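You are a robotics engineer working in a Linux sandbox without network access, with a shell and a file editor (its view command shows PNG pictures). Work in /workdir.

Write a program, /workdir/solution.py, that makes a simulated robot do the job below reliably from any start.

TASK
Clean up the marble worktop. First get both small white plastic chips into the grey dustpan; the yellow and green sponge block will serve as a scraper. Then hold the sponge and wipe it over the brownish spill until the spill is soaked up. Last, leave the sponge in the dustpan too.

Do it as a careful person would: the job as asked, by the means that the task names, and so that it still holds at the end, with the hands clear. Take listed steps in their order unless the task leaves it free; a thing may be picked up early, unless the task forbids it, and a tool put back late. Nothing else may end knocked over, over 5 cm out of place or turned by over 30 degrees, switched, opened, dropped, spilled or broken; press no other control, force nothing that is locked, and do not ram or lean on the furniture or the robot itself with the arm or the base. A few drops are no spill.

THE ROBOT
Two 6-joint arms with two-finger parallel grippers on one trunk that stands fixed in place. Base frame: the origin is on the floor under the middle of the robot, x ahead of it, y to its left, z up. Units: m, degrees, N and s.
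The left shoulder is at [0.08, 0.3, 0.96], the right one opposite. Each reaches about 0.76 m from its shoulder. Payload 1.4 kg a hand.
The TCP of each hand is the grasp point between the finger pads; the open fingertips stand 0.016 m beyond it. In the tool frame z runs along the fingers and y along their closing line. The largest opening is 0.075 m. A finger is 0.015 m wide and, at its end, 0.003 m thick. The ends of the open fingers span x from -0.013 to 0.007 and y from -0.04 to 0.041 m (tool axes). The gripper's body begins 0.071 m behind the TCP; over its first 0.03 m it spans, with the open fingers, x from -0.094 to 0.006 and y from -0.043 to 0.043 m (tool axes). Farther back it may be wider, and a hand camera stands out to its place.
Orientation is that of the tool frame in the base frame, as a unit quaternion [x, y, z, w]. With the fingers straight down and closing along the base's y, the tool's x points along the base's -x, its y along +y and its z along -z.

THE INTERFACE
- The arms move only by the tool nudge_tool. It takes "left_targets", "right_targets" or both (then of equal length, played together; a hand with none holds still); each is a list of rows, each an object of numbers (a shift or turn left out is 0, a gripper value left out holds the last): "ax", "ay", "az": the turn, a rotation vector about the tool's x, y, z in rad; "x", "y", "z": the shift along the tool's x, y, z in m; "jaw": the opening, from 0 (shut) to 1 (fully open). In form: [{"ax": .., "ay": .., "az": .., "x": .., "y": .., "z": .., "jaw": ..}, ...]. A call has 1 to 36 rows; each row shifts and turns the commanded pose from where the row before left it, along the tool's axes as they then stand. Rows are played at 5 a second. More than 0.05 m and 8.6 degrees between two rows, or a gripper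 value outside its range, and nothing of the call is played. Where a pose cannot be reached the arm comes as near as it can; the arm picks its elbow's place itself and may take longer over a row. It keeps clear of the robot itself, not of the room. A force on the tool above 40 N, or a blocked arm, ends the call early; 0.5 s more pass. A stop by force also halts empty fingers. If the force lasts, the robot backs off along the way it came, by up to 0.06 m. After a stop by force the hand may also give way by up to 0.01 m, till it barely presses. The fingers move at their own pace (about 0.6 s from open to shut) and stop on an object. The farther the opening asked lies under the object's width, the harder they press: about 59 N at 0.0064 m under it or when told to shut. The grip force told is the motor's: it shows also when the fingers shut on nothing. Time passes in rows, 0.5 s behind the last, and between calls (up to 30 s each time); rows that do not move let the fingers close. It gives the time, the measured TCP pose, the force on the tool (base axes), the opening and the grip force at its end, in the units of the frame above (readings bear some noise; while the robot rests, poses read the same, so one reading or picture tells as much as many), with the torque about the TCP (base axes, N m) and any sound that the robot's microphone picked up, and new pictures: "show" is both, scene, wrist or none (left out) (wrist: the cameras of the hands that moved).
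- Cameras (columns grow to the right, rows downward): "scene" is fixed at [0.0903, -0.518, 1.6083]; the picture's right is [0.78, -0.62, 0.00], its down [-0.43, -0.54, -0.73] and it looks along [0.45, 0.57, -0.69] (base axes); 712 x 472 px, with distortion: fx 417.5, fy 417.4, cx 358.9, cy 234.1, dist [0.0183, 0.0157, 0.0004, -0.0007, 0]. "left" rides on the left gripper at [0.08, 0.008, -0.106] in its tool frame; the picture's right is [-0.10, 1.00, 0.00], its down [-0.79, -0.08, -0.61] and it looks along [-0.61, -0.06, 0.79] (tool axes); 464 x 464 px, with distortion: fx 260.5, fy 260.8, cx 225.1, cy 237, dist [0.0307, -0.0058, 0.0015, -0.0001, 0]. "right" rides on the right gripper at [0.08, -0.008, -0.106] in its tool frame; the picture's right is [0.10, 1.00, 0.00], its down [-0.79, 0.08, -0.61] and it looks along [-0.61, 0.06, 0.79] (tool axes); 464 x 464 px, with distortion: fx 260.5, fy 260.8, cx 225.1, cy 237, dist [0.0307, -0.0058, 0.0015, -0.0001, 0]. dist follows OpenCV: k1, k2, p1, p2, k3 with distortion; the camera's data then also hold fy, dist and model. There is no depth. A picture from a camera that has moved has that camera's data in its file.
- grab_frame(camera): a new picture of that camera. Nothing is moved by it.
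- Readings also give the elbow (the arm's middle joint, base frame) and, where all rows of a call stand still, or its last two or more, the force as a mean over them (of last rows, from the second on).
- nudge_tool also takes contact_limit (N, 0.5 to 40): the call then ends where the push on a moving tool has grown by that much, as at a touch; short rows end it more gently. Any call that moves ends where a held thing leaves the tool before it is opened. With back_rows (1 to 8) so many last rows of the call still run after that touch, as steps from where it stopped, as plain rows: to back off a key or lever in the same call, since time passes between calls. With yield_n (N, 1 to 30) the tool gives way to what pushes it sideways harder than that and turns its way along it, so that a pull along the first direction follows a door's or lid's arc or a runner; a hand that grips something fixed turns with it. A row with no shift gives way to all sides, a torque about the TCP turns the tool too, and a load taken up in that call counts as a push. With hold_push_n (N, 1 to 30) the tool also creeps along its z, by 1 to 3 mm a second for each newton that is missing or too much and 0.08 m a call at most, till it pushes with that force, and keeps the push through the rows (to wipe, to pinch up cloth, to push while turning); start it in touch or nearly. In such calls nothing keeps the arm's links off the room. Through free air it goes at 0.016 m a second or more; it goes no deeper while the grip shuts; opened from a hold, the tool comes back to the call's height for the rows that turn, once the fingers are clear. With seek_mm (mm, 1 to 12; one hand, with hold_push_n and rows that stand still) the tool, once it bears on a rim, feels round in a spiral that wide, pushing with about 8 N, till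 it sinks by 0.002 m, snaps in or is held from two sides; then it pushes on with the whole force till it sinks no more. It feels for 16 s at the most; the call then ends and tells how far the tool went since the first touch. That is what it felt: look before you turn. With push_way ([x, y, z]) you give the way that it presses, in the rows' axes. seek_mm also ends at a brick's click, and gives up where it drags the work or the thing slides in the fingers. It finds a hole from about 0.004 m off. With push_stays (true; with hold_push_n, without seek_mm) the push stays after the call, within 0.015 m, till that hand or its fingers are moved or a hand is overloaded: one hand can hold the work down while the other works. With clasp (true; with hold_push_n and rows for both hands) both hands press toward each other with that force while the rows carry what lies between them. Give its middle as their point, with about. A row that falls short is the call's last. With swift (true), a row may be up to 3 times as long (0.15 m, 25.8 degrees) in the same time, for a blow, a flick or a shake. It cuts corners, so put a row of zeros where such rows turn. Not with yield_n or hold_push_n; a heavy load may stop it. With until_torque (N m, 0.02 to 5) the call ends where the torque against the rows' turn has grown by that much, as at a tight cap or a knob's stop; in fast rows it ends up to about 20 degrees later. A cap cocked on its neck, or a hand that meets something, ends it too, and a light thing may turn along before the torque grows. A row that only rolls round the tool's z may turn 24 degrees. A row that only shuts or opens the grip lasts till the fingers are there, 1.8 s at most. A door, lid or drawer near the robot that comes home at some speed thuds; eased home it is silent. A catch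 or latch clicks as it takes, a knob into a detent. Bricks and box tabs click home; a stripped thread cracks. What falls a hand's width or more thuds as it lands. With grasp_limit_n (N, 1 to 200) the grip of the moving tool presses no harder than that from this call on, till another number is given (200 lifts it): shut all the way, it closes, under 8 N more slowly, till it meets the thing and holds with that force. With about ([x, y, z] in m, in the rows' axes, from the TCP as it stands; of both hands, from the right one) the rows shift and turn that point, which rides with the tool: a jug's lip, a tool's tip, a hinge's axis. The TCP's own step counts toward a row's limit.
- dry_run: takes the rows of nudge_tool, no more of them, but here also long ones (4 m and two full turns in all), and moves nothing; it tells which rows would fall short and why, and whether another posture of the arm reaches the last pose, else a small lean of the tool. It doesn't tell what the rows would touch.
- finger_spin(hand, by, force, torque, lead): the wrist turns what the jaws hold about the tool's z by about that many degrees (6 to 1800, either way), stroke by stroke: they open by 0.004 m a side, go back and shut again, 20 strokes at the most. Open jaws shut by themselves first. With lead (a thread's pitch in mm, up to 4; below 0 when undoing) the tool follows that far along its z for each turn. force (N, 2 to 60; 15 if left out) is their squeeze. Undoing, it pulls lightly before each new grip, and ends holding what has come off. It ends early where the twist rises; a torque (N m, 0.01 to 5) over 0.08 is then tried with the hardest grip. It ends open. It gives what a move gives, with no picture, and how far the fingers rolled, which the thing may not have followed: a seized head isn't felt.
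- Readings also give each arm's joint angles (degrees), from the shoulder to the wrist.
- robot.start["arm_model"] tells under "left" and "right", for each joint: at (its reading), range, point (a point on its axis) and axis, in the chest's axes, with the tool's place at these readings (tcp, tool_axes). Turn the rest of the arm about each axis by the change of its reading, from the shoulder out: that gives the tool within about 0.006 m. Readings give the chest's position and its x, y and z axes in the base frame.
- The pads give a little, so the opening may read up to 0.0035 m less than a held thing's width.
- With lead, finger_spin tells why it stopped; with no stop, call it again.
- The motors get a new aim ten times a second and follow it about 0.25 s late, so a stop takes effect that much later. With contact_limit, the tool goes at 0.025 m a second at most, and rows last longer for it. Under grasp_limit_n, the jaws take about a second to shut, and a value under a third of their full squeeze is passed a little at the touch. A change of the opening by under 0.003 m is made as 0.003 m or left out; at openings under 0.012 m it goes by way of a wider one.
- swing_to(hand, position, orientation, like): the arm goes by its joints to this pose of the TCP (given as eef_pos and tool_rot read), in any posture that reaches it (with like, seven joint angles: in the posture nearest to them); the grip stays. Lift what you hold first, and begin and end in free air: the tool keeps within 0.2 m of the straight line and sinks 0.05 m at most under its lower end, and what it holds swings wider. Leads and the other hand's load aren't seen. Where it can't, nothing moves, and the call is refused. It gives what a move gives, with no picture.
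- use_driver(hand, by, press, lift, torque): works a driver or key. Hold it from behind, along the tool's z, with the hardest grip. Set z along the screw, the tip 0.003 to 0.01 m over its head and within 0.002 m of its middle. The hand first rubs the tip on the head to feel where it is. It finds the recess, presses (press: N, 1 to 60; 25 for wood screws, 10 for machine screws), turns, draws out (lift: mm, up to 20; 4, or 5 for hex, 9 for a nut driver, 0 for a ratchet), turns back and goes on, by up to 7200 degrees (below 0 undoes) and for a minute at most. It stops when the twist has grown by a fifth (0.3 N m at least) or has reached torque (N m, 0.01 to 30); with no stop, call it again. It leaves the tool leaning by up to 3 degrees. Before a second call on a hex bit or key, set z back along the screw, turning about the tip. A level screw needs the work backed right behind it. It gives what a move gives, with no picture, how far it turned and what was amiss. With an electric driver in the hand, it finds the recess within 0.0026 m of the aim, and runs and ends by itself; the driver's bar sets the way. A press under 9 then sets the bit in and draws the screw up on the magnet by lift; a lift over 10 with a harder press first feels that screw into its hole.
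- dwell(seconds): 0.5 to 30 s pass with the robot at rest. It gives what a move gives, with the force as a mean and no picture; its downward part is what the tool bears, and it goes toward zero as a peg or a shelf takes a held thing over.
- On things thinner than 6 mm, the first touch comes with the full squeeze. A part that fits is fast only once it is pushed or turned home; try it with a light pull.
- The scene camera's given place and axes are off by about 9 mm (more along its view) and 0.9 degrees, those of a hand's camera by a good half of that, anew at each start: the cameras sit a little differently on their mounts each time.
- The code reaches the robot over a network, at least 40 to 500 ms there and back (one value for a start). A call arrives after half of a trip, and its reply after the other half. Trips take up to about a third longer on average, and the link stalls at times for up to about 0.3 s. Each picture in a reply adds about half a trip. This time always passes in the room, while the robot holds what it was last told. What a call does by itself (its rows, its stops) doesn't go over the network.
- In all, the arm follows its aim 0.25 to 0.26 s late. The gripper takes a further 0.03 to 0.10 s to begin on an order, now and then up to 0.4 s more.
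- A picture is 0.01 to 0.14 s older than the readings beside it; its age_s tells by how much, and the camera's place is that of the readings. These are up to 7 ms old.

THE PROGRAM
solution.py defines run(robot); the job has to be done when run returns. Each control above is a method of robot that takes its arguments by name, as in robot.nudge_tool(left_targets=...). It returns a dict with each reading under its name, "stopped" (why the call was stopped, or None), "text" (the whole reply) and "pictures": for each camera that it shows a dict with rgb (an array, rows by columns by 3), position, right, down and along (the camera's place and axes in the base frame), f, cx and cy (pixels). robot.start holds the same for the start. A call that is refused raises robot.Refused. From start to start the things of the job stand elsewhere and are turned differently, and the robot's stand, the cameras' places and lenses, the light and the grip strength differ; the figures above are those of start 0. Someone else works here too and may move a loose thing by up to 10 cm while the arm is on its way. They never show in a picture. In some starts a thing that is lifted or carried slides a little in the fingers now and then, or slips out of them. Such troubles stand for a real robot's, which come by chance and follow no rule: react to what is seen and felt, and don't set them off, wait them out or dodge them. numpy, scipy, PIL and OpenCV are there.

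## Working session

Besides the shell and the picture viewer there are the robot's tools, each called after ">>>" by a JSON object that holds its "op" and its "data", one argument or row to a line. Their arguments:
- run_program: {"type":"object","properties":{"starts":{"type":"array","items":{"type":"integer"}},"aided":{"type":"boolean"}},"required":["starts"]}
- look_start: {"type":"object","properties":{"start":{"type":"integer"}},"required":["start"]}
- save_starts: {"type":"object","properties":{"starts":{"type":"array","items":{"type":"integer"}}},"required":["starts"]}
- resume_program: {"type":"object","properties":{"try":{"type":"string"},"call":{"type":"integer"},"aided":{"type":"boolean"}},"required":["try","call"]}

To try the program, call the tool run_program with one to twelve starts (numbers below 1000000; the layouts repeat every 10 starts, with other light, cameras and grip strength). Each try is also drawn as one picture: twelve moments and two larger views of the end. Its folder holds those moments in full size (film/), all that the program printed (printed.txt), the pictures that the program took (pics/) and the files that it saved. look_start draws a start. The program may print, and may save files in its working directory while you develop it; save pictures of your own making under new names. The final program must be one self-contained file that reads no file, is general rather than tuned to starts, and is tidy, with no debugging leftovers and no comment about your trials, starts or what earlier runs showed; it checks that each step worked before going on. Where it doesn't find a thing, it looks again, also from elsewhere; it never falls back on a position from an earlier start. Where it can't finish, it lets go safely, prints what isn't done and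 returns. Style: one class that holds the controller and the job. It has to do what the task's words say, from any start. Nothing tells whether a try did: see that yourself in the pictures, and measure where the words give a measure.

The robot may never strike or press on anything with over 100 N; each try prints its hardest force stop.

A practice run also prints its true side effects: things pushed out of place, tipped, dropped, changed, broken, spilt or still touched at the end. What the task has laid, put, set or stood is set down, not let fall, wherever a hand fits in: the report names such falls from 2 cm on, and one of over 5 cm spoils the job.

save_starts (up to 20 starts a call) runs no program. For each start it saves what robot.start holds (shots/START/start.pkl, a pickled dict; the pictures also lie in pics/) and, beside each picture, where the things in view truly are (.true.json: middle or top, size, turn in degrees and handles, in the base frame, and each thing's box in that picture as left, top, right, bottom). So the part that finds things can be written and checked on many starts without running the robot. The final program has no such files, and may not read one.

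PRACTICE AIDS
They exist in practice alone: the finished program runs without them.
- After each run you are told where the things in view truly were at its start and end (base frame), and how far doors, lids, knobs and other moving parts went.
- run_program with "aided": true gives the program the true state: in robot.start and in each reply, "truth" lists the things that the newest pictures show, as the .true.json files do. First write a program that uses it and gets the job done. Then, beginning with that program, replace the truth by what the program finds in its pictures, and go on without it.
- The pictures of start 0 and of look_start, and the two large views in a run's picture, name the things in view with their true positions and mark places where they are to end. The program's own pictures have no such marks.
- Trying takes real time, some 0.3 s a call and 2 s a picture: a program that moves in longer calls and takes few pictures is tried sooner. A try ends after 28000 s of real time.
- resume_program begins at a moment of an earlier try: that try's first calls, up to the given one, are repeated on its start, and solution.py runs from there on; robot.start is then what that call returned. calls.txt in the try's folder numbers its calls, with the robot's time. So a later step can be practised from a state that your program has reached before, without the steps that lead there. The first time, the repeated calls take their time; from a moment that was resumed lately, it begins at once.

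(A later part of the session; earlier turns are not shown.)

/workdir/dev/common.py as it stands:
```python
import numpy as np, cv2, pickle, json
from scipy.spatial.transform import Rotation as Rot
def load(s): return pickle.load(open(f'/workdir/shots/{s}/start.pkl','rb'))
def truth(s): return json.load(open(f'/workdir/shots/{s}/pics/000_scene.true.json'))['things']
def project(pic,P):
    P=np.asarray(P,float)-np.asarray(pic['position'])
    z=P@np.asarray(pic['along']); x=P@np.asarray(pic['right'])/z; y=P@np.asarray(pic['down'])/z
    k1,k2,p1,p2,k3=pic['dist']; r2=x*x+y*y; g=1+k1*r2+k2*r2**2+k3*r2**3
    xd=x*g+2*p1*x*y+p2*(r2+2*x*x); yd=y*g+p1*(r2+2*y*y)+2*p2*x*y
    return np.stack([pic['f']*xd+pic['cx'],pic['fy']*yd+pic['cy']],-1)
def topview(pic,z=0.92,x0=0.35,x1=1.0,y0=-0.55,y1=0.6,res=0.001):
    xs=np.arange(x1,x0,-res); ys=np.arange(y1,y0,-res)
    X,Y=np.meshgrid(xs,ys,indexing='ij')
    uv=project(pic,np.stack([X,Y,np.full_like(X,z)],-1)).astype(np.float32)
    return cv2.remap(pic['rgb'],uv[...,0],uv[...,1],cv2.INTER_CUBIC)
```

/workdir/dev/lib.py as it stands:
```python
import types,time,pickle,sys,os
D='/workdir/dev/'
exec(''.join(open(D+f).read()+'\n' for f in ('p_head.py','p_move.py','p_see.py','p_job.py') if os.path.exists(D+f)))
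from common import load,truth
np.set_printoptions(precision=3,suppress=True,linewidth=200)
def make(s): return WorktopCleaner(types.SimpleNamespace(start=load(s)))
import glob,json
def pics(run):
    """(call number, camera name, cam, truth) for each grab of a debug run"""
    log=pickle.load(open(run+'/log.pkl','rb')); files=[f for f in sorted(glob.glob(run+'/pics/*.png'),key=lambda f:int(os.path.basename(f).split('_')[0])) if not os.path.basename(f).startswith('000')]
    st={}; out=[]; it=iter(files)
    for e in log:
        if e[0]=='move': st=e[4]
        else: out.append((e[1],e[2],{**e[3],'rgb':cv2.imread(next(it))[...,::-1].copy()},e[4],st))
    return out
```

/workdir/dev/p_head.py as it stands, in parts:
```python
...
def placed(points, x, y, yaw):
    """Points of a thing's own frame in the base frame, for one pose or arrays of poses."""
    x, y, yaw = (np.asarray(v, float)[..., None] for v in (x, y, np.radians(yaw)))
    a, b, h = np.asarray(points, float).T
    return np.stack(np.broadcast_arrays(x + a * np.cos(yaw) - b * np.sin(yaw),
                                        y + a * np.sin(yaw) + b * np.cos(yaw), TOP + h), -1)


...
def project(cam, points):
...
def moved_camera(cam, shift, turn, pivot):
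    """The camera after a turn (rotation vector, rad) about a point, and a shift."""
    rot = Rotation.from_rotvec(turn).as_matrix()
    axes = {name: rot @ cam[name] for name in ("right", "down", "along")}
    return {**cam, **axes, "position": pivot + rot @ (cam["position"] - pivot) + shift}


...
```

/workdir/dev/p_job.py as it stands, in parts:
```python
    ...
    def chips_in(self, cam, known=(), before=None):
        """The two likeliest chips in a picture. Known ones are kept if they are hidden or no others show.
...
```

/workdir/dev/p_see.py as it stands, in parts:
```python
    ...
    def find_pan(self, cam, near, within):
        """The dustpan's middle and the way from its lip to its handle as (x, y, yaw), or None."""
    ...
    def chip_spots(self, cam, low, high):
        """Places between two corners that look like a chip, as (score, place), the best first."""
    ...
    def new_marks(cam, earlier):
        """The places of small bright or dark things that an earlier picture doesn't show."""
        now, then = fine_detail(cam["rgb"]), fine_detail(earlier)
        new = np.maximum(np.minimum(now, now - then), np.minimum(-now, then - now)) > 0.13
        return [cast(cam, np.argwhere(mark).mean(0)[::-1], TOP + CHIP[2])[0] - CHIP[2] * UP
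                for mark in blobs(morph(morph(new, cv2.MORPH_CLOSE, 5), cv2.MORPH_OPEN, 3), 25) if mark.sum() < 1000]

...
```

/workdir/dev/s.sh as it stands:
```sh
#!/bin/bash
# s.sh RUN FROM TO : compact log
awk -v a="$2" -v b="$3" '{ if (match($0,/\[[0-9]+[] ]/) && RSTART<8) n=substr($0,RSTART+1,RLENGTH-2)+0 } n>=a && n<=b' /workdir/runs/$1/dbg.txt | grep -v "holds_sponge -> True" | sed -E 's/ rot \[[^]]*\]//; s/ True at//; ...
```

```bash
cd /workdir/dev && python3 a12.py all 040 | tail -40; ./s.sh 040_start88 100 400 | grep -v "^ *\[[0-9]*\] [lr] \[" | head -150
```

```text
040_start53 139 L pan  1 -237  -32 -13  | -200 -100  25   ->   122   -0 -76  | -199  -99  25 
040_start53 165 L pan  1  122   -0 -76  | -199  -99  25   ->   129    0  88  |  113    4  88 
040_start55 141 L pan  1 -143 -112  68  | -258  -95  14   ->  -142 -112  68  |  108   30  89 
040_start55 167 L pan  1 -142 -112  68  |  108   30  89   ->   108   19 -63  |  120   34 -63 
040_start59 143 L pan  2  -76 -124 -38  | -120 -168  37   ->   107   -5 -61  |   -4   25 -59 
040_start59 167 S pan  0  107   -5 -61  |   -4   25 -59   ->   137    5 -69  |  117   12 -69 
040_start60 146 L pan  1 -101 -124  62  | -269 -133  84   ->  -101 -123  62  |  118   27 -58 
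040_start60 175 L pan  0 -101 -123  62  |  118   27 -58   ->   112   35 -67  |  130   33 -66 
040_start62 139 L pan  1  -87  -52 -17  | -210  -96  53   ->   121   30 -70  | -209  -95  53 
040_start62 164 L pan  2  121   30 -70  | -209  -95  53   ->   135   33  81  |  115   52  28 
040_start68 149 L pan 23 -113   15 -13  | -155  -10 -77   ->   161  110   2  |  108   29 -74 
040_start78 148 L pan  1 -108   18 -13  | -150   -7 -77   ->   -21   57  -9  |  133   31 -76 
040_start78 175 S pan  4  -21   57  -9  |  133   31 -76   ->   -19   51 -16  |  134   30 -77 
040_start78 199 S pan  2  -19   51 -16  |  134   30 -77   ->   -17   39   0  |  133   30 -77 
040_start78 222 S pan  0  -17   39   0  |  133   30 -77   ->   131  -19 -84  |  133   29 -77 
040_start81 152 L pan  1 -132 -113 -17  | -243  -48 -37   ->   100   -2 -69  | -244  -48 -37 
040_start81 175 S pan  1  100   -2 -69  | -244  -48 -37   ->   113    3 -67  | -244  -47 -37 
040_start81 198 S pan  2  113    3 -67  | -244  -47 -37   ->   113    3 -66  | -246  -55 -36 
040_start81 222 S pan  6  113    3 -66  | -246  -55 -36   ->   113    2 -66  | -250  -60 -35 
040_start81 246 S pan  1  113    2 -66  | -250  -60 -35   ->   113    2 -66  | -251  -59 -35 
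040_start81 372 L pan  1  113    2 -66  | -251  -59 -35   ->   126   15 -56  |   78   78   1 
040_start88 147 L pan 16 -117   17 -13  | -159   -9 -77   ->   -23   55   7  |   98   29 -82 
040_start88 205 S pan  0  -27   61   5  |   98   29 -82   ->   -28   59   6  |   98   28 -81 
040_start89 156 L pan  0 -101  -57 -50  | -153  -91  25   ->   119    5 -83  |   13   30 -19 
040_start89 183 S pan  1  119    5 -83  |   13   30 -19   ->   130    9 -82  |  124   47  24 
040_start91 147 L pan 35 -136 -112 -18  | -246  -45 -38   ->  -182  -85 -24  |   58  -36 -86 
040_start91 173 L pan  0 -182  -85 -24  |   58  -36 -86   ->    99   17 -82  |  119   -8  89 
040_start99 143 L pan  4  -82 -119 -38  | -126 -163  37   ->   109   -7 -51  |   94   27 -75 
28
 [101] jaws -> 0.0394 
 !! 102 stopped in row 3 (left hand): the held thing left the tool; the commanded pose is now the measured one ["left joints allow a turn about the to
 T sponge [0.517, 0.45, 0.956] 0.975
 T sponge [0.495, -0.064, 0.966] 0.985
 !! 111 stopped in row 1 (left hand): the held thing left the tool; the commanded pose is now the measured one ["left joints allow a turn about the to
 [113 151s] let_go left
 [114] jaws -> 0.075 
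 T sponge [0.496, -0.064, 0.936] 0.952
 [116] sight_sponge -> {at=[0.499 -0.059 0.92], yaw=181, lean=[0.001 0.008], standing=False, whole=True, misfit=0.001846, doubt=0.001904} 
[119 162s] align_scene_camera right
 [120] sponge_in -> {at=[0.501 -0.067 0.92], yaw=-0.05818, lean=[0. 0.], standing=False, whole=True, misfit=0.004245, doubt=0.003996} 
 [124] sight_sponge -> {at=[0.5 -0.068 0.92], yaw=179.9, lean=[-0.033 -0.061], standing=False, whole=True, misfit=0.001541, doubt=0.002207} 
 [127] sponge_in -> {at=[0.501 -0.067 0.92], yaw=-0.0486, lean=[0. 0.], standing=False, whole=True, misfit=0.004473, doubt=0.00421} 
 [128] find_edge -> [-0.005 0.447] 
[129] find_pan -> [0.548 0.096 89.5] 
[130 175s] take_sponge right ((42, 0.012), (45, 0.012), (45, 0.026), (45, 0.037))
 [134] sight_sponge -> {at=[0.502 -0.069 0.92], yaw=0.043, lean=[-0.005 0.002], standing=False, whole=True, misfit=0.001528, doubt=0.001485} 
 [134 182s] grip_sponge right 0.043 (42, 0.012)
 [137] sight_sponge -> {at=[0.501 -0.068 0.921], yaw=0.1241, lean=[-0.002 0.001], standing=False, whole=True, misfit=0.002246, doubt=0.002256} 
 [141] jaws -> 0.0394 
 T sponge [0.496, -0.065, 0.958] 0.977
[143 192s] lookout right <(12, 3)>
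 T sponge [0.511, -0.445, 0.971] 0.991
[147] find_pan -> [0.549 0.096 89.5] 
[147] chips_in -> ([0.549 -0.176 0.92], [0.524 -0.132 0.92]) 
[147 197s] scrape_once [0.549 -0.176 0.92] <(23, 3)>
 [147 197s] hold_pan
 [148] jaws -> 0.0065 
 [151] l press [0.548 0.163 0.935] F [0.2, 0.3, 10.2] w 0.0065
 T sponge [0.563, -0.246, 0.974] 0.994
 [156] r press [0.558 -0.247 0.943] F [-0.7, -0.1, 3.7] w 0.0363
 !! 160 stopped in row 5 (right hand): the held thing left the tool; the commanded pose is now the measured one ["right joints allow a turn about the 
 [162] r False at [0.531 0.056 0.952] err [-11. 12. -28.] F [2.6, 4.2, 1.1] w 0.0363
 T sponge [0.533, 0.06, 0.975] 0.994
 [165] l False at [0.551 0.167 0.987] err [-10. 0. -38.] F [-7.4, 1.7, -3.3] w 0.0065
 [169] jaws -> 0.075 
 [169 238s] lookout right <(12, 3)>
 T sponge [0.511, -0.451, 0.964] 0.985
 T corner [0.487, -0.019, 0.928] 93.0 0 [0.92, 0.936]
 T dustpa [0.555, 0.171, 0.952] -94.0 0 [0.92, 0.984] C=[0.551 0.11 0.952]
 T corner [0.521, 0.1, 0.932] 4.0 1 [0.924, 0.94]
 [172] find_pan -> [0.553 0.111 86.75] 
 [172] chips_in -> ([0.524 0.096 0.92]) 
[172] handover_spot -> [0.497 -0.045 -15.] 
[172 242s] lay_sponge right 0.4968 -0.045 -15
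 T sponge [0.491, -0.039, 0.969] 0.989
 [177 250s] let_go right
 [178] jaws -> 0.075 
 T sponge [0.495, -0.044, 0.949] 0.978
 [180] sight_sponge -> {at=[0.502 -0.063 0.92], yaw=157.6, lean=[-0.339 -0.049], standing=False, whole=True, misfit=0.003764, doubt=0.006705} 
 T corner [0.489, -0.016, 0.928] 97.0 0 [0.92, 0.936]
[183] chips_in -> ([0.524 0.096 0.92]) 
[186] chips_in -> ([0.544 0.047 0.92], [0.492 0.142 0.92]) 
[187 272s] take_sponge right ((42, 0.012), (45, 0.012), (45, 0.026), (45, 0.037))
 [191] sight_sponge -> {at=[0.502 -0.075 0.92], yaw=-23.24, lean=[-0.002 -0.04], standing=False, whole=True, misfit=0.003085, doubt=0.003172} 
 [191 279s] grip_sponge right -23.24 (42, 0.012)
 [193] sight_sponge -> {at=[0.503 -0.069 0.913], yaw=-26.69, lean=[-0.001 -0.005], standing=False, whole=True, misfit=0.002908, doubt=0.003216} 
 [196] sight_sponge -> {at=[0.5 -0.065 0.913], yaw=-26.85, lean=[-0.001 -0.027], standing=False, whole=True, misfit=0.004018, doubt=0.005056} 
 [199] jaws -> 0.0366 
 T sponge [0.498, -0.056, 0.97] 1.016
[201 290s] lookout right <(12, 3)>
 T sponge [0.513, -0.444, 0.986] 1.038
 T corner [0.48, -0.023, 0.928] 91.0 0 [0.92, 0.936]
[205] find_pan -> [0.553 0.111 86.75] 
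[205] chips_in -> ([0.524 0.096 0.92], [0.544 0.047 0.92]) 
[205 294s] scrape_once [0.544 0.047 0.92] <(8, 3)>
 [205 294s] hold_pan
 [206] jaws -> 0.0077 
 [209] l press [0.558 0.177 0.935] F [2.8, -2.0, 6.6] w 0.0077
 T sponge [0.544, -0.017, 0.986] 1.038
 [214] r press [0.542 -0.023 0.949] F [2.2, 2.1, 4.1] w 0.0366
 !! 216 stopped in row 5 (right hand): the held thing left the tool; the commanded pose is now the measured one ["right joints allow a turn about the 
 [216] r False at [0.533 0.02 0.939] err [18. -57. -9.] F [6.4, 4.5, 3.1] w 0.0357
 [218] holds_sponge -> False 0.0 
 [218 318s] let_go right
 [219] jaws -> 0.0747 
 T sponge [0.536, 0.011, 0.955] 0.991
 [220] sight_sponge -> {at=[0.543 -0.009 0.909], yaw=15.87, lean=[0.062 0.264], standing=True, whole=False, misfit=0.005998, doubt=0.01223} 
 [221] l False at [0.559 0.176 0.991] err [-6. 1. -34.] F [-9.1, 2.7, -3.8] w 0.0077
 [225] jaws -> 0.0744 
 T dustpa [0.556, 0.171, 0.952] -95.0 0 [0.92, 0.984] C=[0.551 0.11 0.952]
 T corner [0.522, 0.1, 0.932] 4.0 1 [0.924, 0.94]
 [229] find_pan -> [0.554 0.111 86.75] 
 [229] chips_in -> ([0.526 0.097 0.92]) 
[230] chips_in -> ([0.526 0.097 0.92]) 
[233] chips_in -> ([0.556 0.057 0.92]) 
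[234 349s] lay_sponge left 0.5168 0.45 10
 [234 349s] take_sponge left ((36, 0.012), (42, 0.012), (30, 0.012), (22, 0.012))
 [234] handover_spot -> [0.497 -0.045 -15.] 
 [234 349s] lay_sponge right 0.4968 -0.045 -15
 [234 349s] take_sponge right ((36, 0.012), (42, 0.012), (30, 0.012), (45, 0.012))
 [234 349s] nudge_sponge right
 [236] sight_sponge -> {at=[0.549 -0.009 0.918], yaw=21.24, lean=[-0.006 0.179], standing=True, whole=True, misfit=0.01831, doubt=0.02143} 
 [237] jaws -> 0.0081 
 [244] jaws -> 0.075 
 [244 365s] locate_sponge right
 T sponge [0.55, -0.029, 0.937] 0.954
 [246] sponge_in -> {at=[0.554 -0.032 0.92], yaw=14.89, lean=[0. 0.], standing=False, whole=True, misfit=0.005562, doubt=0.005235} 
 [250] sight_sponge -> {at=[0.556 -0.037 0.92], yaw=17.74, lean=[0.197 0.26], standing=False, whole=True, misfit=0.001796, doubt=0.004907} 
 [250 378s] grip_sponge right 17.74 (36, 0.012)
 [253] sight_sponge -> {at=[0.553 -0.033 0.918], yaw=17.7, lean=[0.002 0.001], standing=False, whole=True, misfit=0.002362, doubt=0.002432} 
 [256] sight_sponge -> {at=[0.552 -0.031 0.918], yaw=17.52, lean=[0.001 0.001], standing=False, whole=True, misfit=0.002288, doubt=0.002305} 
 [258] jaws -> 0.0391 
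 T sponge [0.551, -0.028, 0.979] 0.998
 T sponge [0.495, -0.044, 0.969] 0.989
 [265 393s] let_go right
 [266] jaws -> 0.0747 
 T sponge [0.503, -0.045, 0.948] 0.976
 [268] sight_sponge -> {at=[0.521 -0.054 0.921], yaw=-13.16, lean=[-0.021 -0.346], standing=False, whole=True, misfit=0.003669, doubt=0.006752} 
 [268 396s] lay_sponge right 0.4968 -0.045 -15
 [268 396s] take_sponge right ((36, 0.012), (42, 0.012), (30, 0.012), (45, 0.012))
 [273] sight_sponge -> {at=[0.526 -0.054 0.92], yaw=169, lean=[-0.017 0.006], standing=False, whole=True, misfit=0.002218, doubt=0.002316} 
 [273 399s] grip_sponge right -11.04 (36, 0.012)
 [275] sight_sponge -> {at=[0.522 -0.054 0.918], yaw=-11.86, lean=[-0.006 0.002], standing=False, whole=True, misfit=0.003391, doubt=0.00358} 
 [277] sight_sponge -> {at=[0.52 -0.053 0.918], yaw=-12, lean=[-0.005 0.002], standing=False, whole=True, misfit=0.003336, doubt=0.003478} 
 [279] sight_sponge -> {at=[0.521 -0.051 0.919], yaw=-12.03, lean=[-0.003 0.002], standing=False, whole=True, misfit=0.003566, doubt=0.003618} 
 [283] sight_sponge -> {at=[0.521 -0.051 0.918], yaw=-11.48, lean=[-0.002 0.001], standing=False, whole=True, misfit=0.003252, doubt=0.003223} 
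 !! 287 stopped in row 1 (right hand): the held thing left the tool; the commanded pose is now the measured one ["right joints allow a turn about the 
 [287] jaws -> 0.0357 
 T sponge [0.503, -0.043, 0.988] 1.015
 T sponge [0.477, -0.038, 0.975] 1.002
 [295 417s] let_go right
 [296] jaws -> 0.075 
 T sponge [0.477, -0.045, 0.949] 0.978
 [298] sight_sponge -> {at=[0.489 -0.086 0.928], yaw=8.343, lean=[-0.471 0.238], standing=False, whole=True, misfit=0.00242, doubt=0.006673} 
 [298 419s] lay_sponge right 0.4968 -0.045 -15
 [298 419s] take_sponge right ((36, 0.012), (42, 0.012), (30, 0.012), (45, 0.012))
 [303] sight_sponge -> {at=[0.486 -0.092 0.92], yaw=8.404, lean=[-0.093 0.232], standing=False, whole=True, misfit=0.001917, doubt=0.004091} 
 [303 424s] grip_sponge right 8.404 (36, 0.012)
 [305] sight_sponge -> {at=[0.48 -0.073 0.91], yaw=5.49, lean=[0. 0.051], standing=False, whole=True, misfit=0.003647, doubt=0.005875} 
 [307] sight_sponge -> {at=[0.479 -0.069 0.918], yaw=5.293, lean=[0. 0.016], standing=False, whole=True, misfit=0.003259, doubt=0.003824} 
 [309] sight_sponge -> {at=[0.48 -0.067 0.92], yaw=4.813, lean=[0.001 0.021], standing=False, whole=True, misfit=0.003179, doubt=0.003956} 
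 [315] jaws -> 0.0363 
 !! 316 stopped in row 3 (right hand): the held thing left the tool; the commanded pose is now the measured one ["right joints allow a turn about the 
 T sponge [0.478, -0.056, 0.959] 0.989
 [318] holds_sponge -> False 3.4 
 [319 441s] let_go right
 [320] jaws -> 0.075 
 T sponge [0.479, -0.086, 0.936] 0.952
 [327] sight_sponge -> {at=[0.486 -0.095 0.92], yaw=179.7, lean=[0.563 0.015], standing=False, whole=True, misfit=0.001443, doubt=0.00518} 
 [332] sight_sponge -> {at=[0.485 -0.09 0.92], yaw=0.7581, lean=[0.004 -0.009], standing=False, whole=True, misfit=0.001593, doubt=0.001589} 
 [332 452s] grip_sponge right 0.7581 (36, 0.012)
 [334] sight_sponge -> {at=[0.484 -0.089 0.919], yaw=1.122, lean=[-0.001 -0.001], standing=False, whole=True, misfit=0.001777, doubt=0.001768} 
 [336] sight_sponge -> {at=[0.485 -0.089 0.92], yaw=0.9893, lean=[-0. 0.], standing=False, whole=True, misfit=0.001528, doubt=0.001452} 
 [339] jaws -> 0.0369 
 T sponge [0.48, -0.087, 0.961] 0.98
 T sponge [0.495, -0.043, 0.967] 0.986
 [346 466s] let_go right
 [347] jaws -> 0.075 
 T sponge [0.497, -0.047, 0.947] 0.974
```

View /workdir/runs/040_start88/film.png

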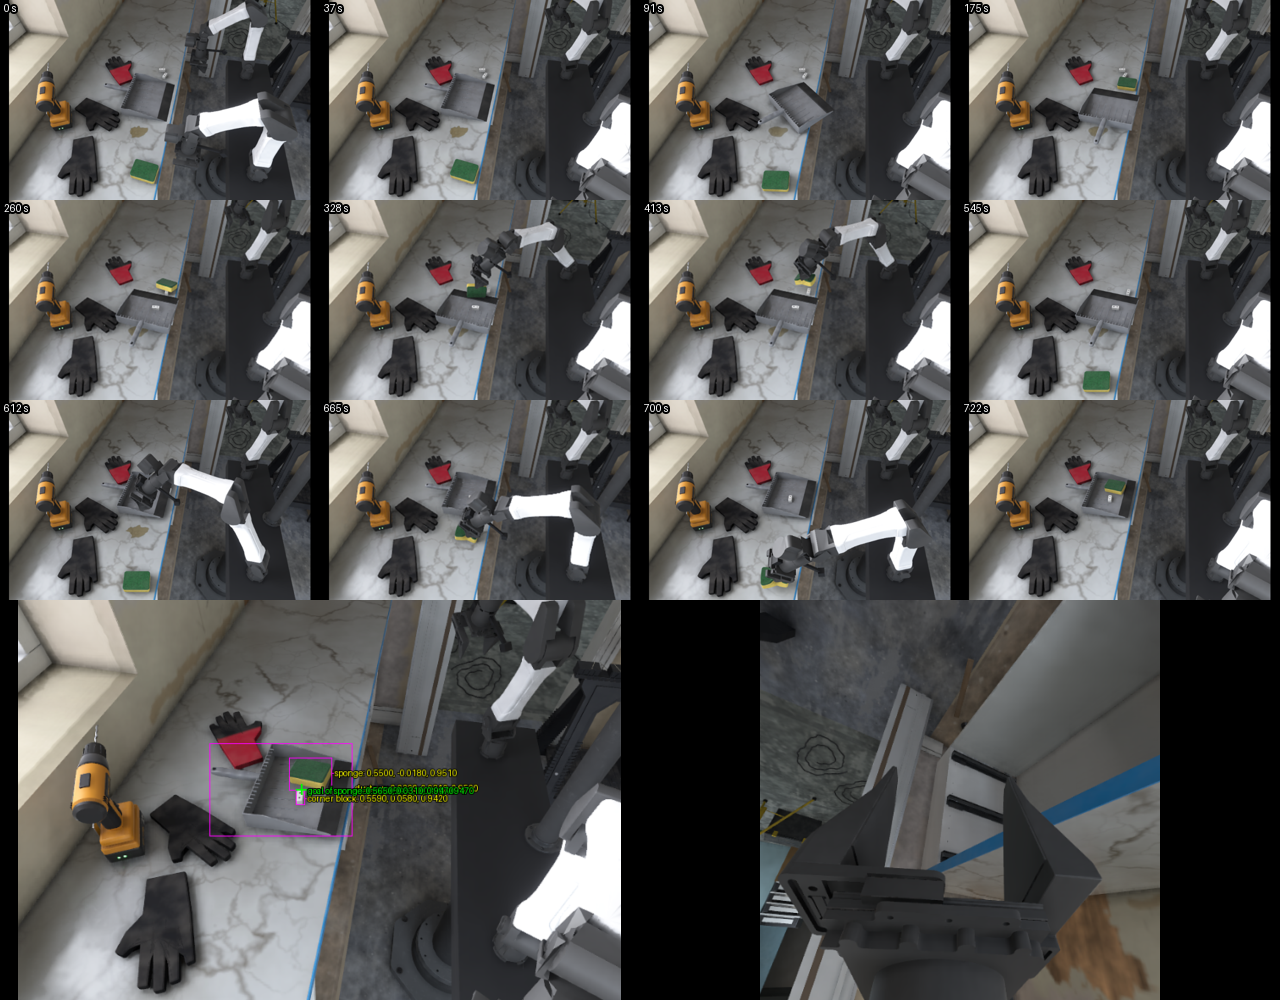

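```bash
cd /workdir/dev && cat a9.py; cat t30.py; cat t23.py; cat lib.py; ./s.sh 040_start81 90 400 | grep "chips_in\|scrape_once\|find_pan\|corner"
```

```text
# a9.py RUN call... : whole scene pictures
import sys; sys.path.insert(0,'/workdir/dev')
from lib import *
run=sys.argv[1]; P={p[0]:p for p in pics('/workdir/runs/'+run)}
ims=[P[int(n)][2]['rgb'] for n in sys.argv[2:]]
ims=[cv2.resize(im,(712,472)) if im.shape[1]!=712 else im for im in ims]
if len(ims)%2: ims.append(ims[0]*0)
cv2.imwrite('/tmp/v.png',np.vstack([np.hstack(ims[i:i+2]) for i in range(0,len(ims),2)])[...,::-1])
from t18 import *
def one(c):
    j=setup(c); out=[]
    sp=j.chip_spots(c['cam'],(j.edge-0.04,-0.55),(j.edge+0.27,j.pan[1]+0.09))
    for s,p in sp:
        if s<0.17 or not j.in_pan(p,0.012): continue
        d=min([norm(p-t) for t in c['chips']]+[1]); a,l=np.ravel(relative(p,*j.pan))
        out.append(('T' if d<0.013 else 'F',round(float(s),2),round(d,3),round(a+0.11,3),round(l,3),round(c['pan'][2]),c['run'],c['n']))
    got=j.chips_in(c['cam'],(),c['before'])
    bad=[g for g in got if min([norm(g-t) for t in c['chips']]+[1])>0.02]
    miss=[t for t in c['chips'] if min([norm(g-t) for g in got]+[1])>0.015 and j.in_pan(t)]
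    if bad or miss: out.append(('M',f"{c['run']} {c['n']} false {[b[:2].round(3).tolist() for b in bad]} missed {len(miss)} apart {norm(c['chips'][0]-c['chips'][-1]):.3f} n={len(got)}"))
    return out
with Pool(2) as p: R=sum(p.map(one,pickle.load(open('cases_new.pkl','rb'))+pickle.load(open('cases_old.pkl','rb'))),[])
print('true',[x[1] for x in sorted([x for x in R if x[0]=='T'],key=lambda x:x[1])[:25]])
[print(*x) for x in sorted([x for x in R if x[0]=='F' and x[3]<0.2 and abs(x[4])<0.112],key=lambda x:-x[1])[:14]]
[print(x[1]) for x in R if x[0]=='M']
import sys; sys.path.insert(0,'/workdir/dev')
from t18 import *
def one(c):
    j=setup(c); got=j.chips_in(c['cam'],(),c['before'])
    bad=[g for g in got if min([norm(g-t) for t in c['chips']]+[1])>0.03]
    miss=[t for t in c['chips'] if min([norm(g-t) for g in got]+[1])>0.015]
    if bad or miss: return f"{c['run']} {c['n']} pan {c['pan'].round(2)} false {[b[:2].round(3).tolist() for b in bad]} missed {[(m[:2].round(3).tolist(),bool(j.in_pan(m)),bool(j.hidden(c['cam'],m))) for m in miss]} n={len(got)}"
with Pool(2) as p: print('\n'.join(filter(None,p.map(one,pickle.load(open('cases_new.pkl','rb'))+pickle.load(open('cases_old.pkl','rb'))))))
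import types,time,pickle,sys,os
D='/workdir/dev/'
exec(''.join(open(D+f).read()+'\n' for f in ('p_head.py','p_move.py','p_see.py','p_job.py') if os.path.exists(D+f)))
from common import load,truth
np.set_printoptions(precision=3,suppress=True,linewidth=200)
def make(s): return WorktopCleaner(types.SimpleNamespace(start=load(s)))
import glob,json
def pics(run):
    """(call number, camera name, cam, truth) for each grab of a debug run"""
    log=pickle.load(open(run+'/log.pkl','rb')); files=[f for f in sorted(glob.glob(run+'/pics/*.png'),key=lambda f:int(os.path.basename(f).split('_')[0])) if not os.path.basename(f).startswith('000')]
    st={}; out=[]; it=iter(files)
    for e in log:
        if e[0]=='move': st=e[4]
        else: out.append((e[1],e[2],{**e[3],'rgb':cv2.imread(next(it))[...,::-1].copy()},e[4],st))
    return out
 [97] find_pan -> [0.588 -0.018 76.] 
[98] chips_in -> ([0.643 -0.276 0.92], [0.555 -0.365 0.92]) 
[134] find_pan -> [0.586 -0.015 76.] 
[152] find_pan -> [0.587 -0.016 75.75] 
[152] chips_in -> ([0.64 -0.272 0.92], [0.553 -0.36 0.92]) 
[152 214s] scrape_once [0.64 -0.272 0.92] <(23, 3)>
 T corner [0.585, -0.032, 0.932] 7.0 1 [0.924, 0.94]
 [175] find_pan -> [0.587 -0.015 75.5] 
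 [175] chips_in -> ([0.587 -0.031 0.92], [0.521 -0.108 0.92]) 
[175 259s] scrape_once [0.521 -0.108 0.92] <(8, 3)>
 T corner [0.584, -0.018, 0.932] 9.0 1 [0.924, 0.94]
 [198] find_pan -> [0.587 -0.015 75.5] 
 [198] chips_in -> ([0.585 -0.017 0.92], [0.521 -0.108 0.92]) 
[198 303s] scrape_once [0.521 -0.108 0.92] <(8, 3)>
 T corner [0.583, -0.016, 0.932] 9.0 1 [0.924, 0.94]
 [222] find_pan -> [0.587 -0.011 75.] 
 [222] chips_in -> ([0.585 -0.015 0.92], [0.521 -0.107 0.92]) 
[222 346s] scrape_once [0.521 -0.107 0.92] <(8, 3)>
 T corner [0.587, -0.011, 0.932] 8.0 1 [0.924, 0.94]
 [246] find_pan -> [0.59 -0.007 73.75] 
 [246] chips_in -> ([0.589 -0.01 0.92], [0.521 -0.1 0.92]) 
[246 389s] scrape_once [0.521 -0.1 0.92] <(8, 3)>
 T corner [0.588, -0.011, 0.932] 8.0 1 [0.924, 0.94]
 [270] find_pan -> [0.591 -0.005 73.75] 
 [270] chips_in -> ([0.589 -0.01 0.92], [0.52 -0.099 0.92]) 
 [315] find_pan -> [0.588 -0.006 74.25] 
[316] chips_in -> ([0.589 -0.01 0.92], [0.553 -0.36 0.92]) 
[353] find_pan -> [0.587 -0.006 74.25] 
[372] find_pan -> [0.591 -0.006 73.75] 
[372] chips_in -> ([0.589 -0.01 0.92], [0.552 -0.361 0.92]) 
[372 582s] scrape_once [0.552 -0.361 0.92] <(23, 3)>
 T corner [0.58, 0.006, 0.932] 18.0 1 [0.924, 0.94]
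 T corner [0.506, -0.022, 0.933] 75.0 1 [0.924, 0.941]
 [400] find_pan -> [0.591 -0.005 72.25] 
 [400] chips_in -> ([0.581 0.006 0.92], [0.508 -0.02 0.92]) 
```

```bash
cd /workdir/dev && cat t18.py; cat > a20.py <<'E'
# a20.py RUN:CALL ... : zoomed scene around the pan lip with scores
import sys; sys.path.insert(0,'/workdir/dev')
from lib import *
import re
ims=[]
for arg in sys.argv[1:]:
    run,n=arg.split(':'); n=int(n); P={p[0]:p for p in pics('/workdir/runs/'+run)}
    snaps=pickle.load(open('/workdir/runs/'+run+'/snaps.pkl','rb')); k=min((k for k,v in snaps.items() if v),key=lambda k:abs(k-n))
    j=make(int(run.split('start')[1])%60); j.__dict__.update(pickle.loads(snaps[k])); j.state.update(P[n][4])
    cam=moved_camera(P[n][2],j.scene_error[:3],j.scene_error[3:],P[n][2]['position'])
    j.pan=j.find_pan(cam,j.pan,0.13)
    sp=j.chip_spots(cam,(j.edge-0.04,-0.55),(j.edge+0.27,j.pan[1]+0.09))
    ch=[np.array(t['centre']) for t in P[n][3] if t['name']=='corner block']
    print(arg,j.pan,[(round(float(s),2),p[:2].round(3).tolist(),'T' if min([norm((p-c)[:2]) for c in ch]+[1])<0.022 else '') for s,p in sp[:9]])
    print('  marks',[m[:2].round(3).tolist() for m in j.new_marks(cam,j.before['turned']['rgb'])], 'got',j.chips_in(cam,(),j.before['turned']))
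    c=project(cam,placed([(-0.13,0,0)],*j.pan))[0].astype(int)
    im=cam['rgb'][max(c[1]-75,0):c[1]+75,max(c[0]-110,0):c[0]+110]
    ims.append(cv2.resize(im,(880,600),interpolation=cv2.INTER_CUBIC))
if len(ims)%2: ims.append(ims[0]*0)
cv2.imwrite('/tmp/v.png',np.vstack([np.hstack(ims[i:i+2]) for i in range(0,len(ims),2)])[...,::-1])
E
python3 a20.py 040_start88:172 040_start81:175
```

```text
import sys; sys.path.insert(0,'/workdir/dev')
from lib import *
from multiprocessing import Pool
def setup(c):
    j=make(c['s'] if c['s']<60 else c['s']%10); j.state.update(c['state']); j.pan=c['pan']; j.edge=c['edge']; return j
def one(c):
    j=setup(c); cam=c['cam']; out=[]
    g=log_colours(cam).min(2)
    sp=j.chip_spots(cam,(j.edge-0.04,-0.55),(j.edge+0.27,j.pan[1]+0.13))
    def br(p): return np.sort(sample(g,project(cam,p+CHIP[2]*UP+np.array([(a,b,0) for a in range(-6,7,3) for b in range(-6,7,3)])/1000)))[-10:].mean()
    ref=max([br(p) for s,p in sp if min([norm(p-t) for t in c['chips']]+[1])<0.012]+[0])
    for s,p in sp:
        if s<0.13 or gaps(p,*j.pan,PAN)>0.02: continue
        d=min([norm(p-t) for t in c['chips']]+[1]); a,l=np.ravel(relative(p,*j.pan))
        out.append(('T' if d<0.011 else 'dup' if d<0.032 else 'F',round(float(s),2),round(float(br(p)-ref),2),round(a,3),round(l,3),c['run'],c['n']))
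    return out
if __name__=='__main__':
    with Pool(2) as p: R=sum(p.map(one,pickle.load(open('cases.pkl','rb'))),[])
    for k in ('T','dup','F'):
        r=[x for x in R if x[0]==k and x[3]<0.09]; print(k,len(r),'score pct',np.percentile([x[1] for x in r],[0,5,25,50,75,95,100]),'bright',np.percentile([x[2] for x in r],[0,5,25,50,75,95,100]))
    for x in sorted([x for x in R if x[0]=='T'],key=lambda x:x[1])[:12]: print(*x)
    for x in sorted([x for x in R if x[0]=='F' and x[3]<0.09],key=lambda x:-x[1])[:22]: print(*x)
    print()
    C={(c['run'],c['n']):c for c in pickle.load(open('cases.pkl','rb'))}
    for x in sorted([x for x in R if x[0]=='F' and x[3]<0.09 and x[2]>-0.2 and abs(C[x[5],x[6]]['pan'][2])>30],key=lambda x:-x[1])[:22]: print('turned',*x)
    for x in sorted([x for x in R if x[0]=='F' and -0.08<x[3]<0.09 and x[2]>-0.25],key=lambda x:-x[1])[:10]: print('inner',*x)
    for x in sorted([x for x in R if x[0]=='T'],key=lambda x:x[2])[:6]: print('dim',*x)
    for x in sorted([x for x in R if x[0]=='T'],key=lambda x:x[3])[:8]: print('front',*x)
040_start88:172 [ 0.553  0.111 86.75 ] [(0.49, [0.524, 0.096], 'T'), (0.48, [0.492, -0.02], 'T'), (0.2, [0.454, -0.002], ''), (0.13, [0.491, 0.194], ''), (0.08, [0.496, 0.003], '')]
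  marks [[0.686, 0.192], [0.523, 0.05], [-0.059, -1.098], [-0.026, 0.269], [0.022, -0.785], [0.488, 0.201], [0.162, -0.893], [0.471, -0.002], [0.741, 0.265], [0.035, -0.385], [0.52, 0.103], [0.583, 0.227], [0.499, 0.233], [0.571, 0.29], [0.096, -0.379], [-0.16, -0.816], [0.718, 0.241], [-0.086, -0.78], [-0.098, 0.29], [0.793, 0.276], [-0.163, -0.98], [-0.073, -0.691], [-0.166, -1.163], [0.435, 0.165], [0.678, 0.255], [-0.116, -0.958], [-0.071, 0.089], [-0.159, -0.071], [0.569, -0.926], [-0.175, -0.137], [0.169, 0.439], [-0.196, -0.758], [0.056, -0.274], [0.82, 0.232], [0.55, 0.429], [0.439, 0.483], [-0.09, 0.022], [-0.011, 0.399], [0.673, 0.084], [-0.04, 0.097], [0.604, 0.185], [0.187, -0.725], [0.878, 0.188], [0.558, 0.225], [0.86, 0.111]] got [array([0.524, 0.096, 0.92 ])]
040_start81:175 [ 0.587 -0.015 75.5  ] [(0.5, [0.587, -0.031], 'T'), (0.36, [0.553, -0.36], 'T'), (0.26, [0.521, -0.108], '')]
  marks [[-0.03, -1.046], [0.079, -0.354], [0.355, -0.581], [0.033, -0.69], [0.59, -0.023], [0.059, -0.248], [0.31, -0.905], [-0.049, -0.841], [-0.439, 0.117], [0.123, -0.285], [0.042, -1.122]] got [array([ 0.587, -0.031,  0.92 ]), array([ 0.521, -0.108,  0.92 ])]
```

View /tmp/v.png

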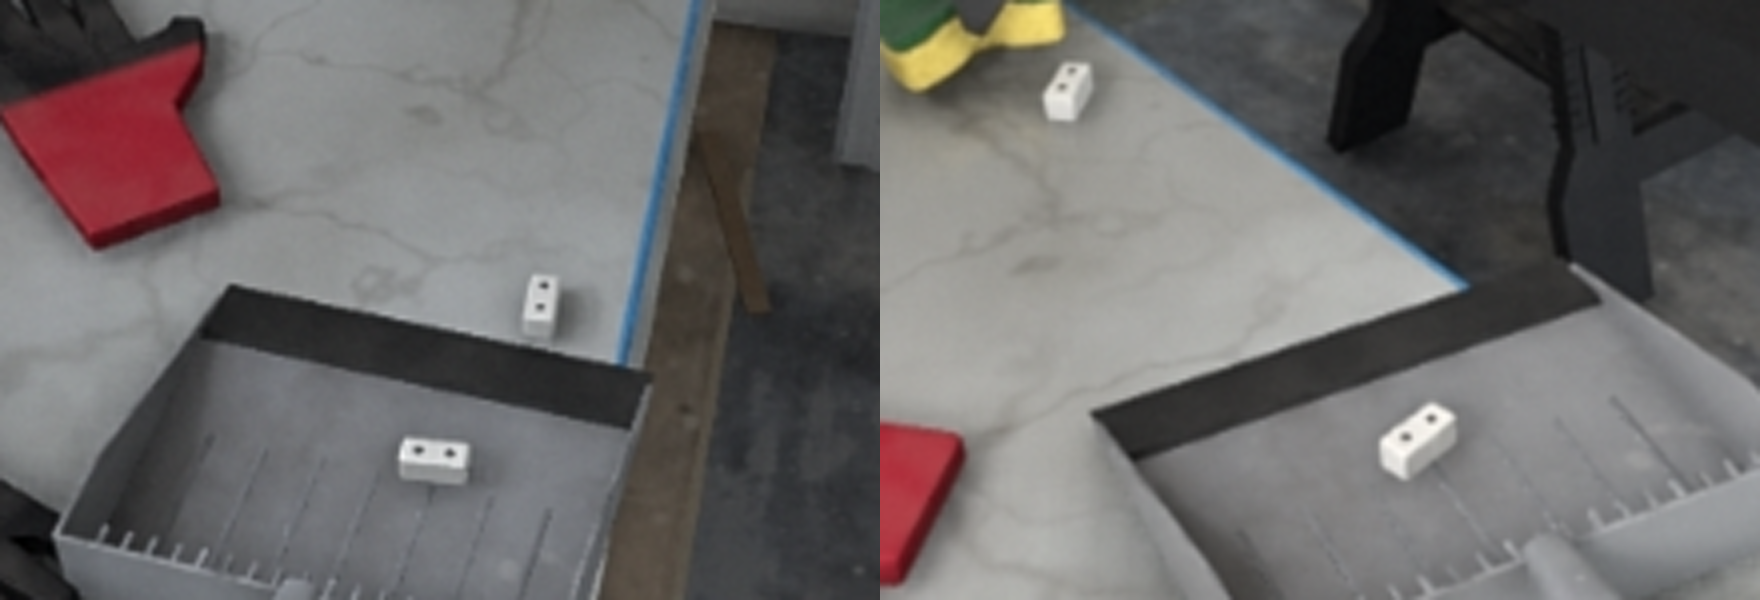

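```bash
cd /workdir/dev && grep -l "cases" *.py | xargs ls -t | head; grep -l "dump(.*cases" *.py | xargs tail -n 40; ls -la cases*; ls /workdir/runs | sed 's/_.*//' | uniq -c | tr '\n' ' '; df -h /workdir | tail -1; nproc
```

```text
t30.py
t29.py
t23.py
t28.py
t18.py
cases.py
t19.py
t5.py
# collects chips_in cases from aided debug runs -> cases.pkl
import sys,re; sys.path.insert(0,'/workdir/dev')
from lib import *
from multiprocessing import Pool
def one(run):
    txt=open(run+'/dbg.txt').read(); P={p[0]:p for p in pics(run) if p[1]=='scene'}
    m=re.search(r"scene \[(.*?)\] edge ([\d.]+)",txt)
    if not m: return []
    err=np.array(m.group(1).split(),float)
    s=int(run.split('start')[1]); j=make(s if s<60 else s%10); out=[]; before={}; last=None
    for n in map(int,re.findall(r"\[(\d+)\] chips_in",txt)):
        if n not in P or not P[n][3]: continue
        _,_,cam,tr,st=P[n]; cam=moved_camera(cam,err[:3],err[3:],cam['position'])
        pan=[t for t in tr if t['name']=='dustpan']
        if not pan: continue
        C=np.array(pan[0]['centre'])+0.0615*heading(pan[0]['yaw']); true=np.r_[C[:2],nearest_turn(pan[0]['yaw']+180,40,360)]
        p=j.find_pan(cam,true,0.05); p=true if p is None else p
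        chips=[np.array(t['centre']) for t in tr if t['name']=='corner block']; off=(p-true)*[1,1,0]
        chips=[np.r_[(c+off)[:2],TOP] for c in chips]
        key='home' if abs(p[2])<30 else 'turned'
        out.append(dict(run=os.path.basename(run),n=n,s=s,cam=cam,pan=p,edge=float(m.group(2)),state=st,chips=chips,before=before.get(key)))
        if key not in before: before[key]={'rgb':P[n+1][2]['rgb'] if n+1 in P else cam['rgb'],'chips':[project(cam,c) for c in chips]}
    return out
if __name__=='__main__':
    with Pool(2) as p: R=sum(p.map(one,sorted(sum((glob.glob(f'/workdir/runs/{a}_start*') for a in sys.argv[1:]),[]))),[])
    pickle.dump(R,open('/workdir/dev/cases.pkl','wb')); print(len(R))
-rw-r--r-- 1 agent agent      1645 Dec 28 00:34 cases.py
-rw-r--r-- 1 agent agent 313370897 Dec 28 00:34 cases_new.pkl
-rw-r--r-- 1 agent agent 181955009 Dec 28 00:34 cases_old.pkl
      1 002       1 003       1 004       1 005       1 008       3 009       3 010       9 011       3 012       4 013       4 014       6 015      12 016       3 017       3 018      12 019      12 020       1 021       1 022       1 023       1 024       1 025       1 026       1 027       2 028      12 029       3 030       3 031       3 032       3 033       1 034       1 035       1 036      12 037       1 038       1 039      12 040 /dev/vda        252G  7.6G   74G  10% /
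2
```

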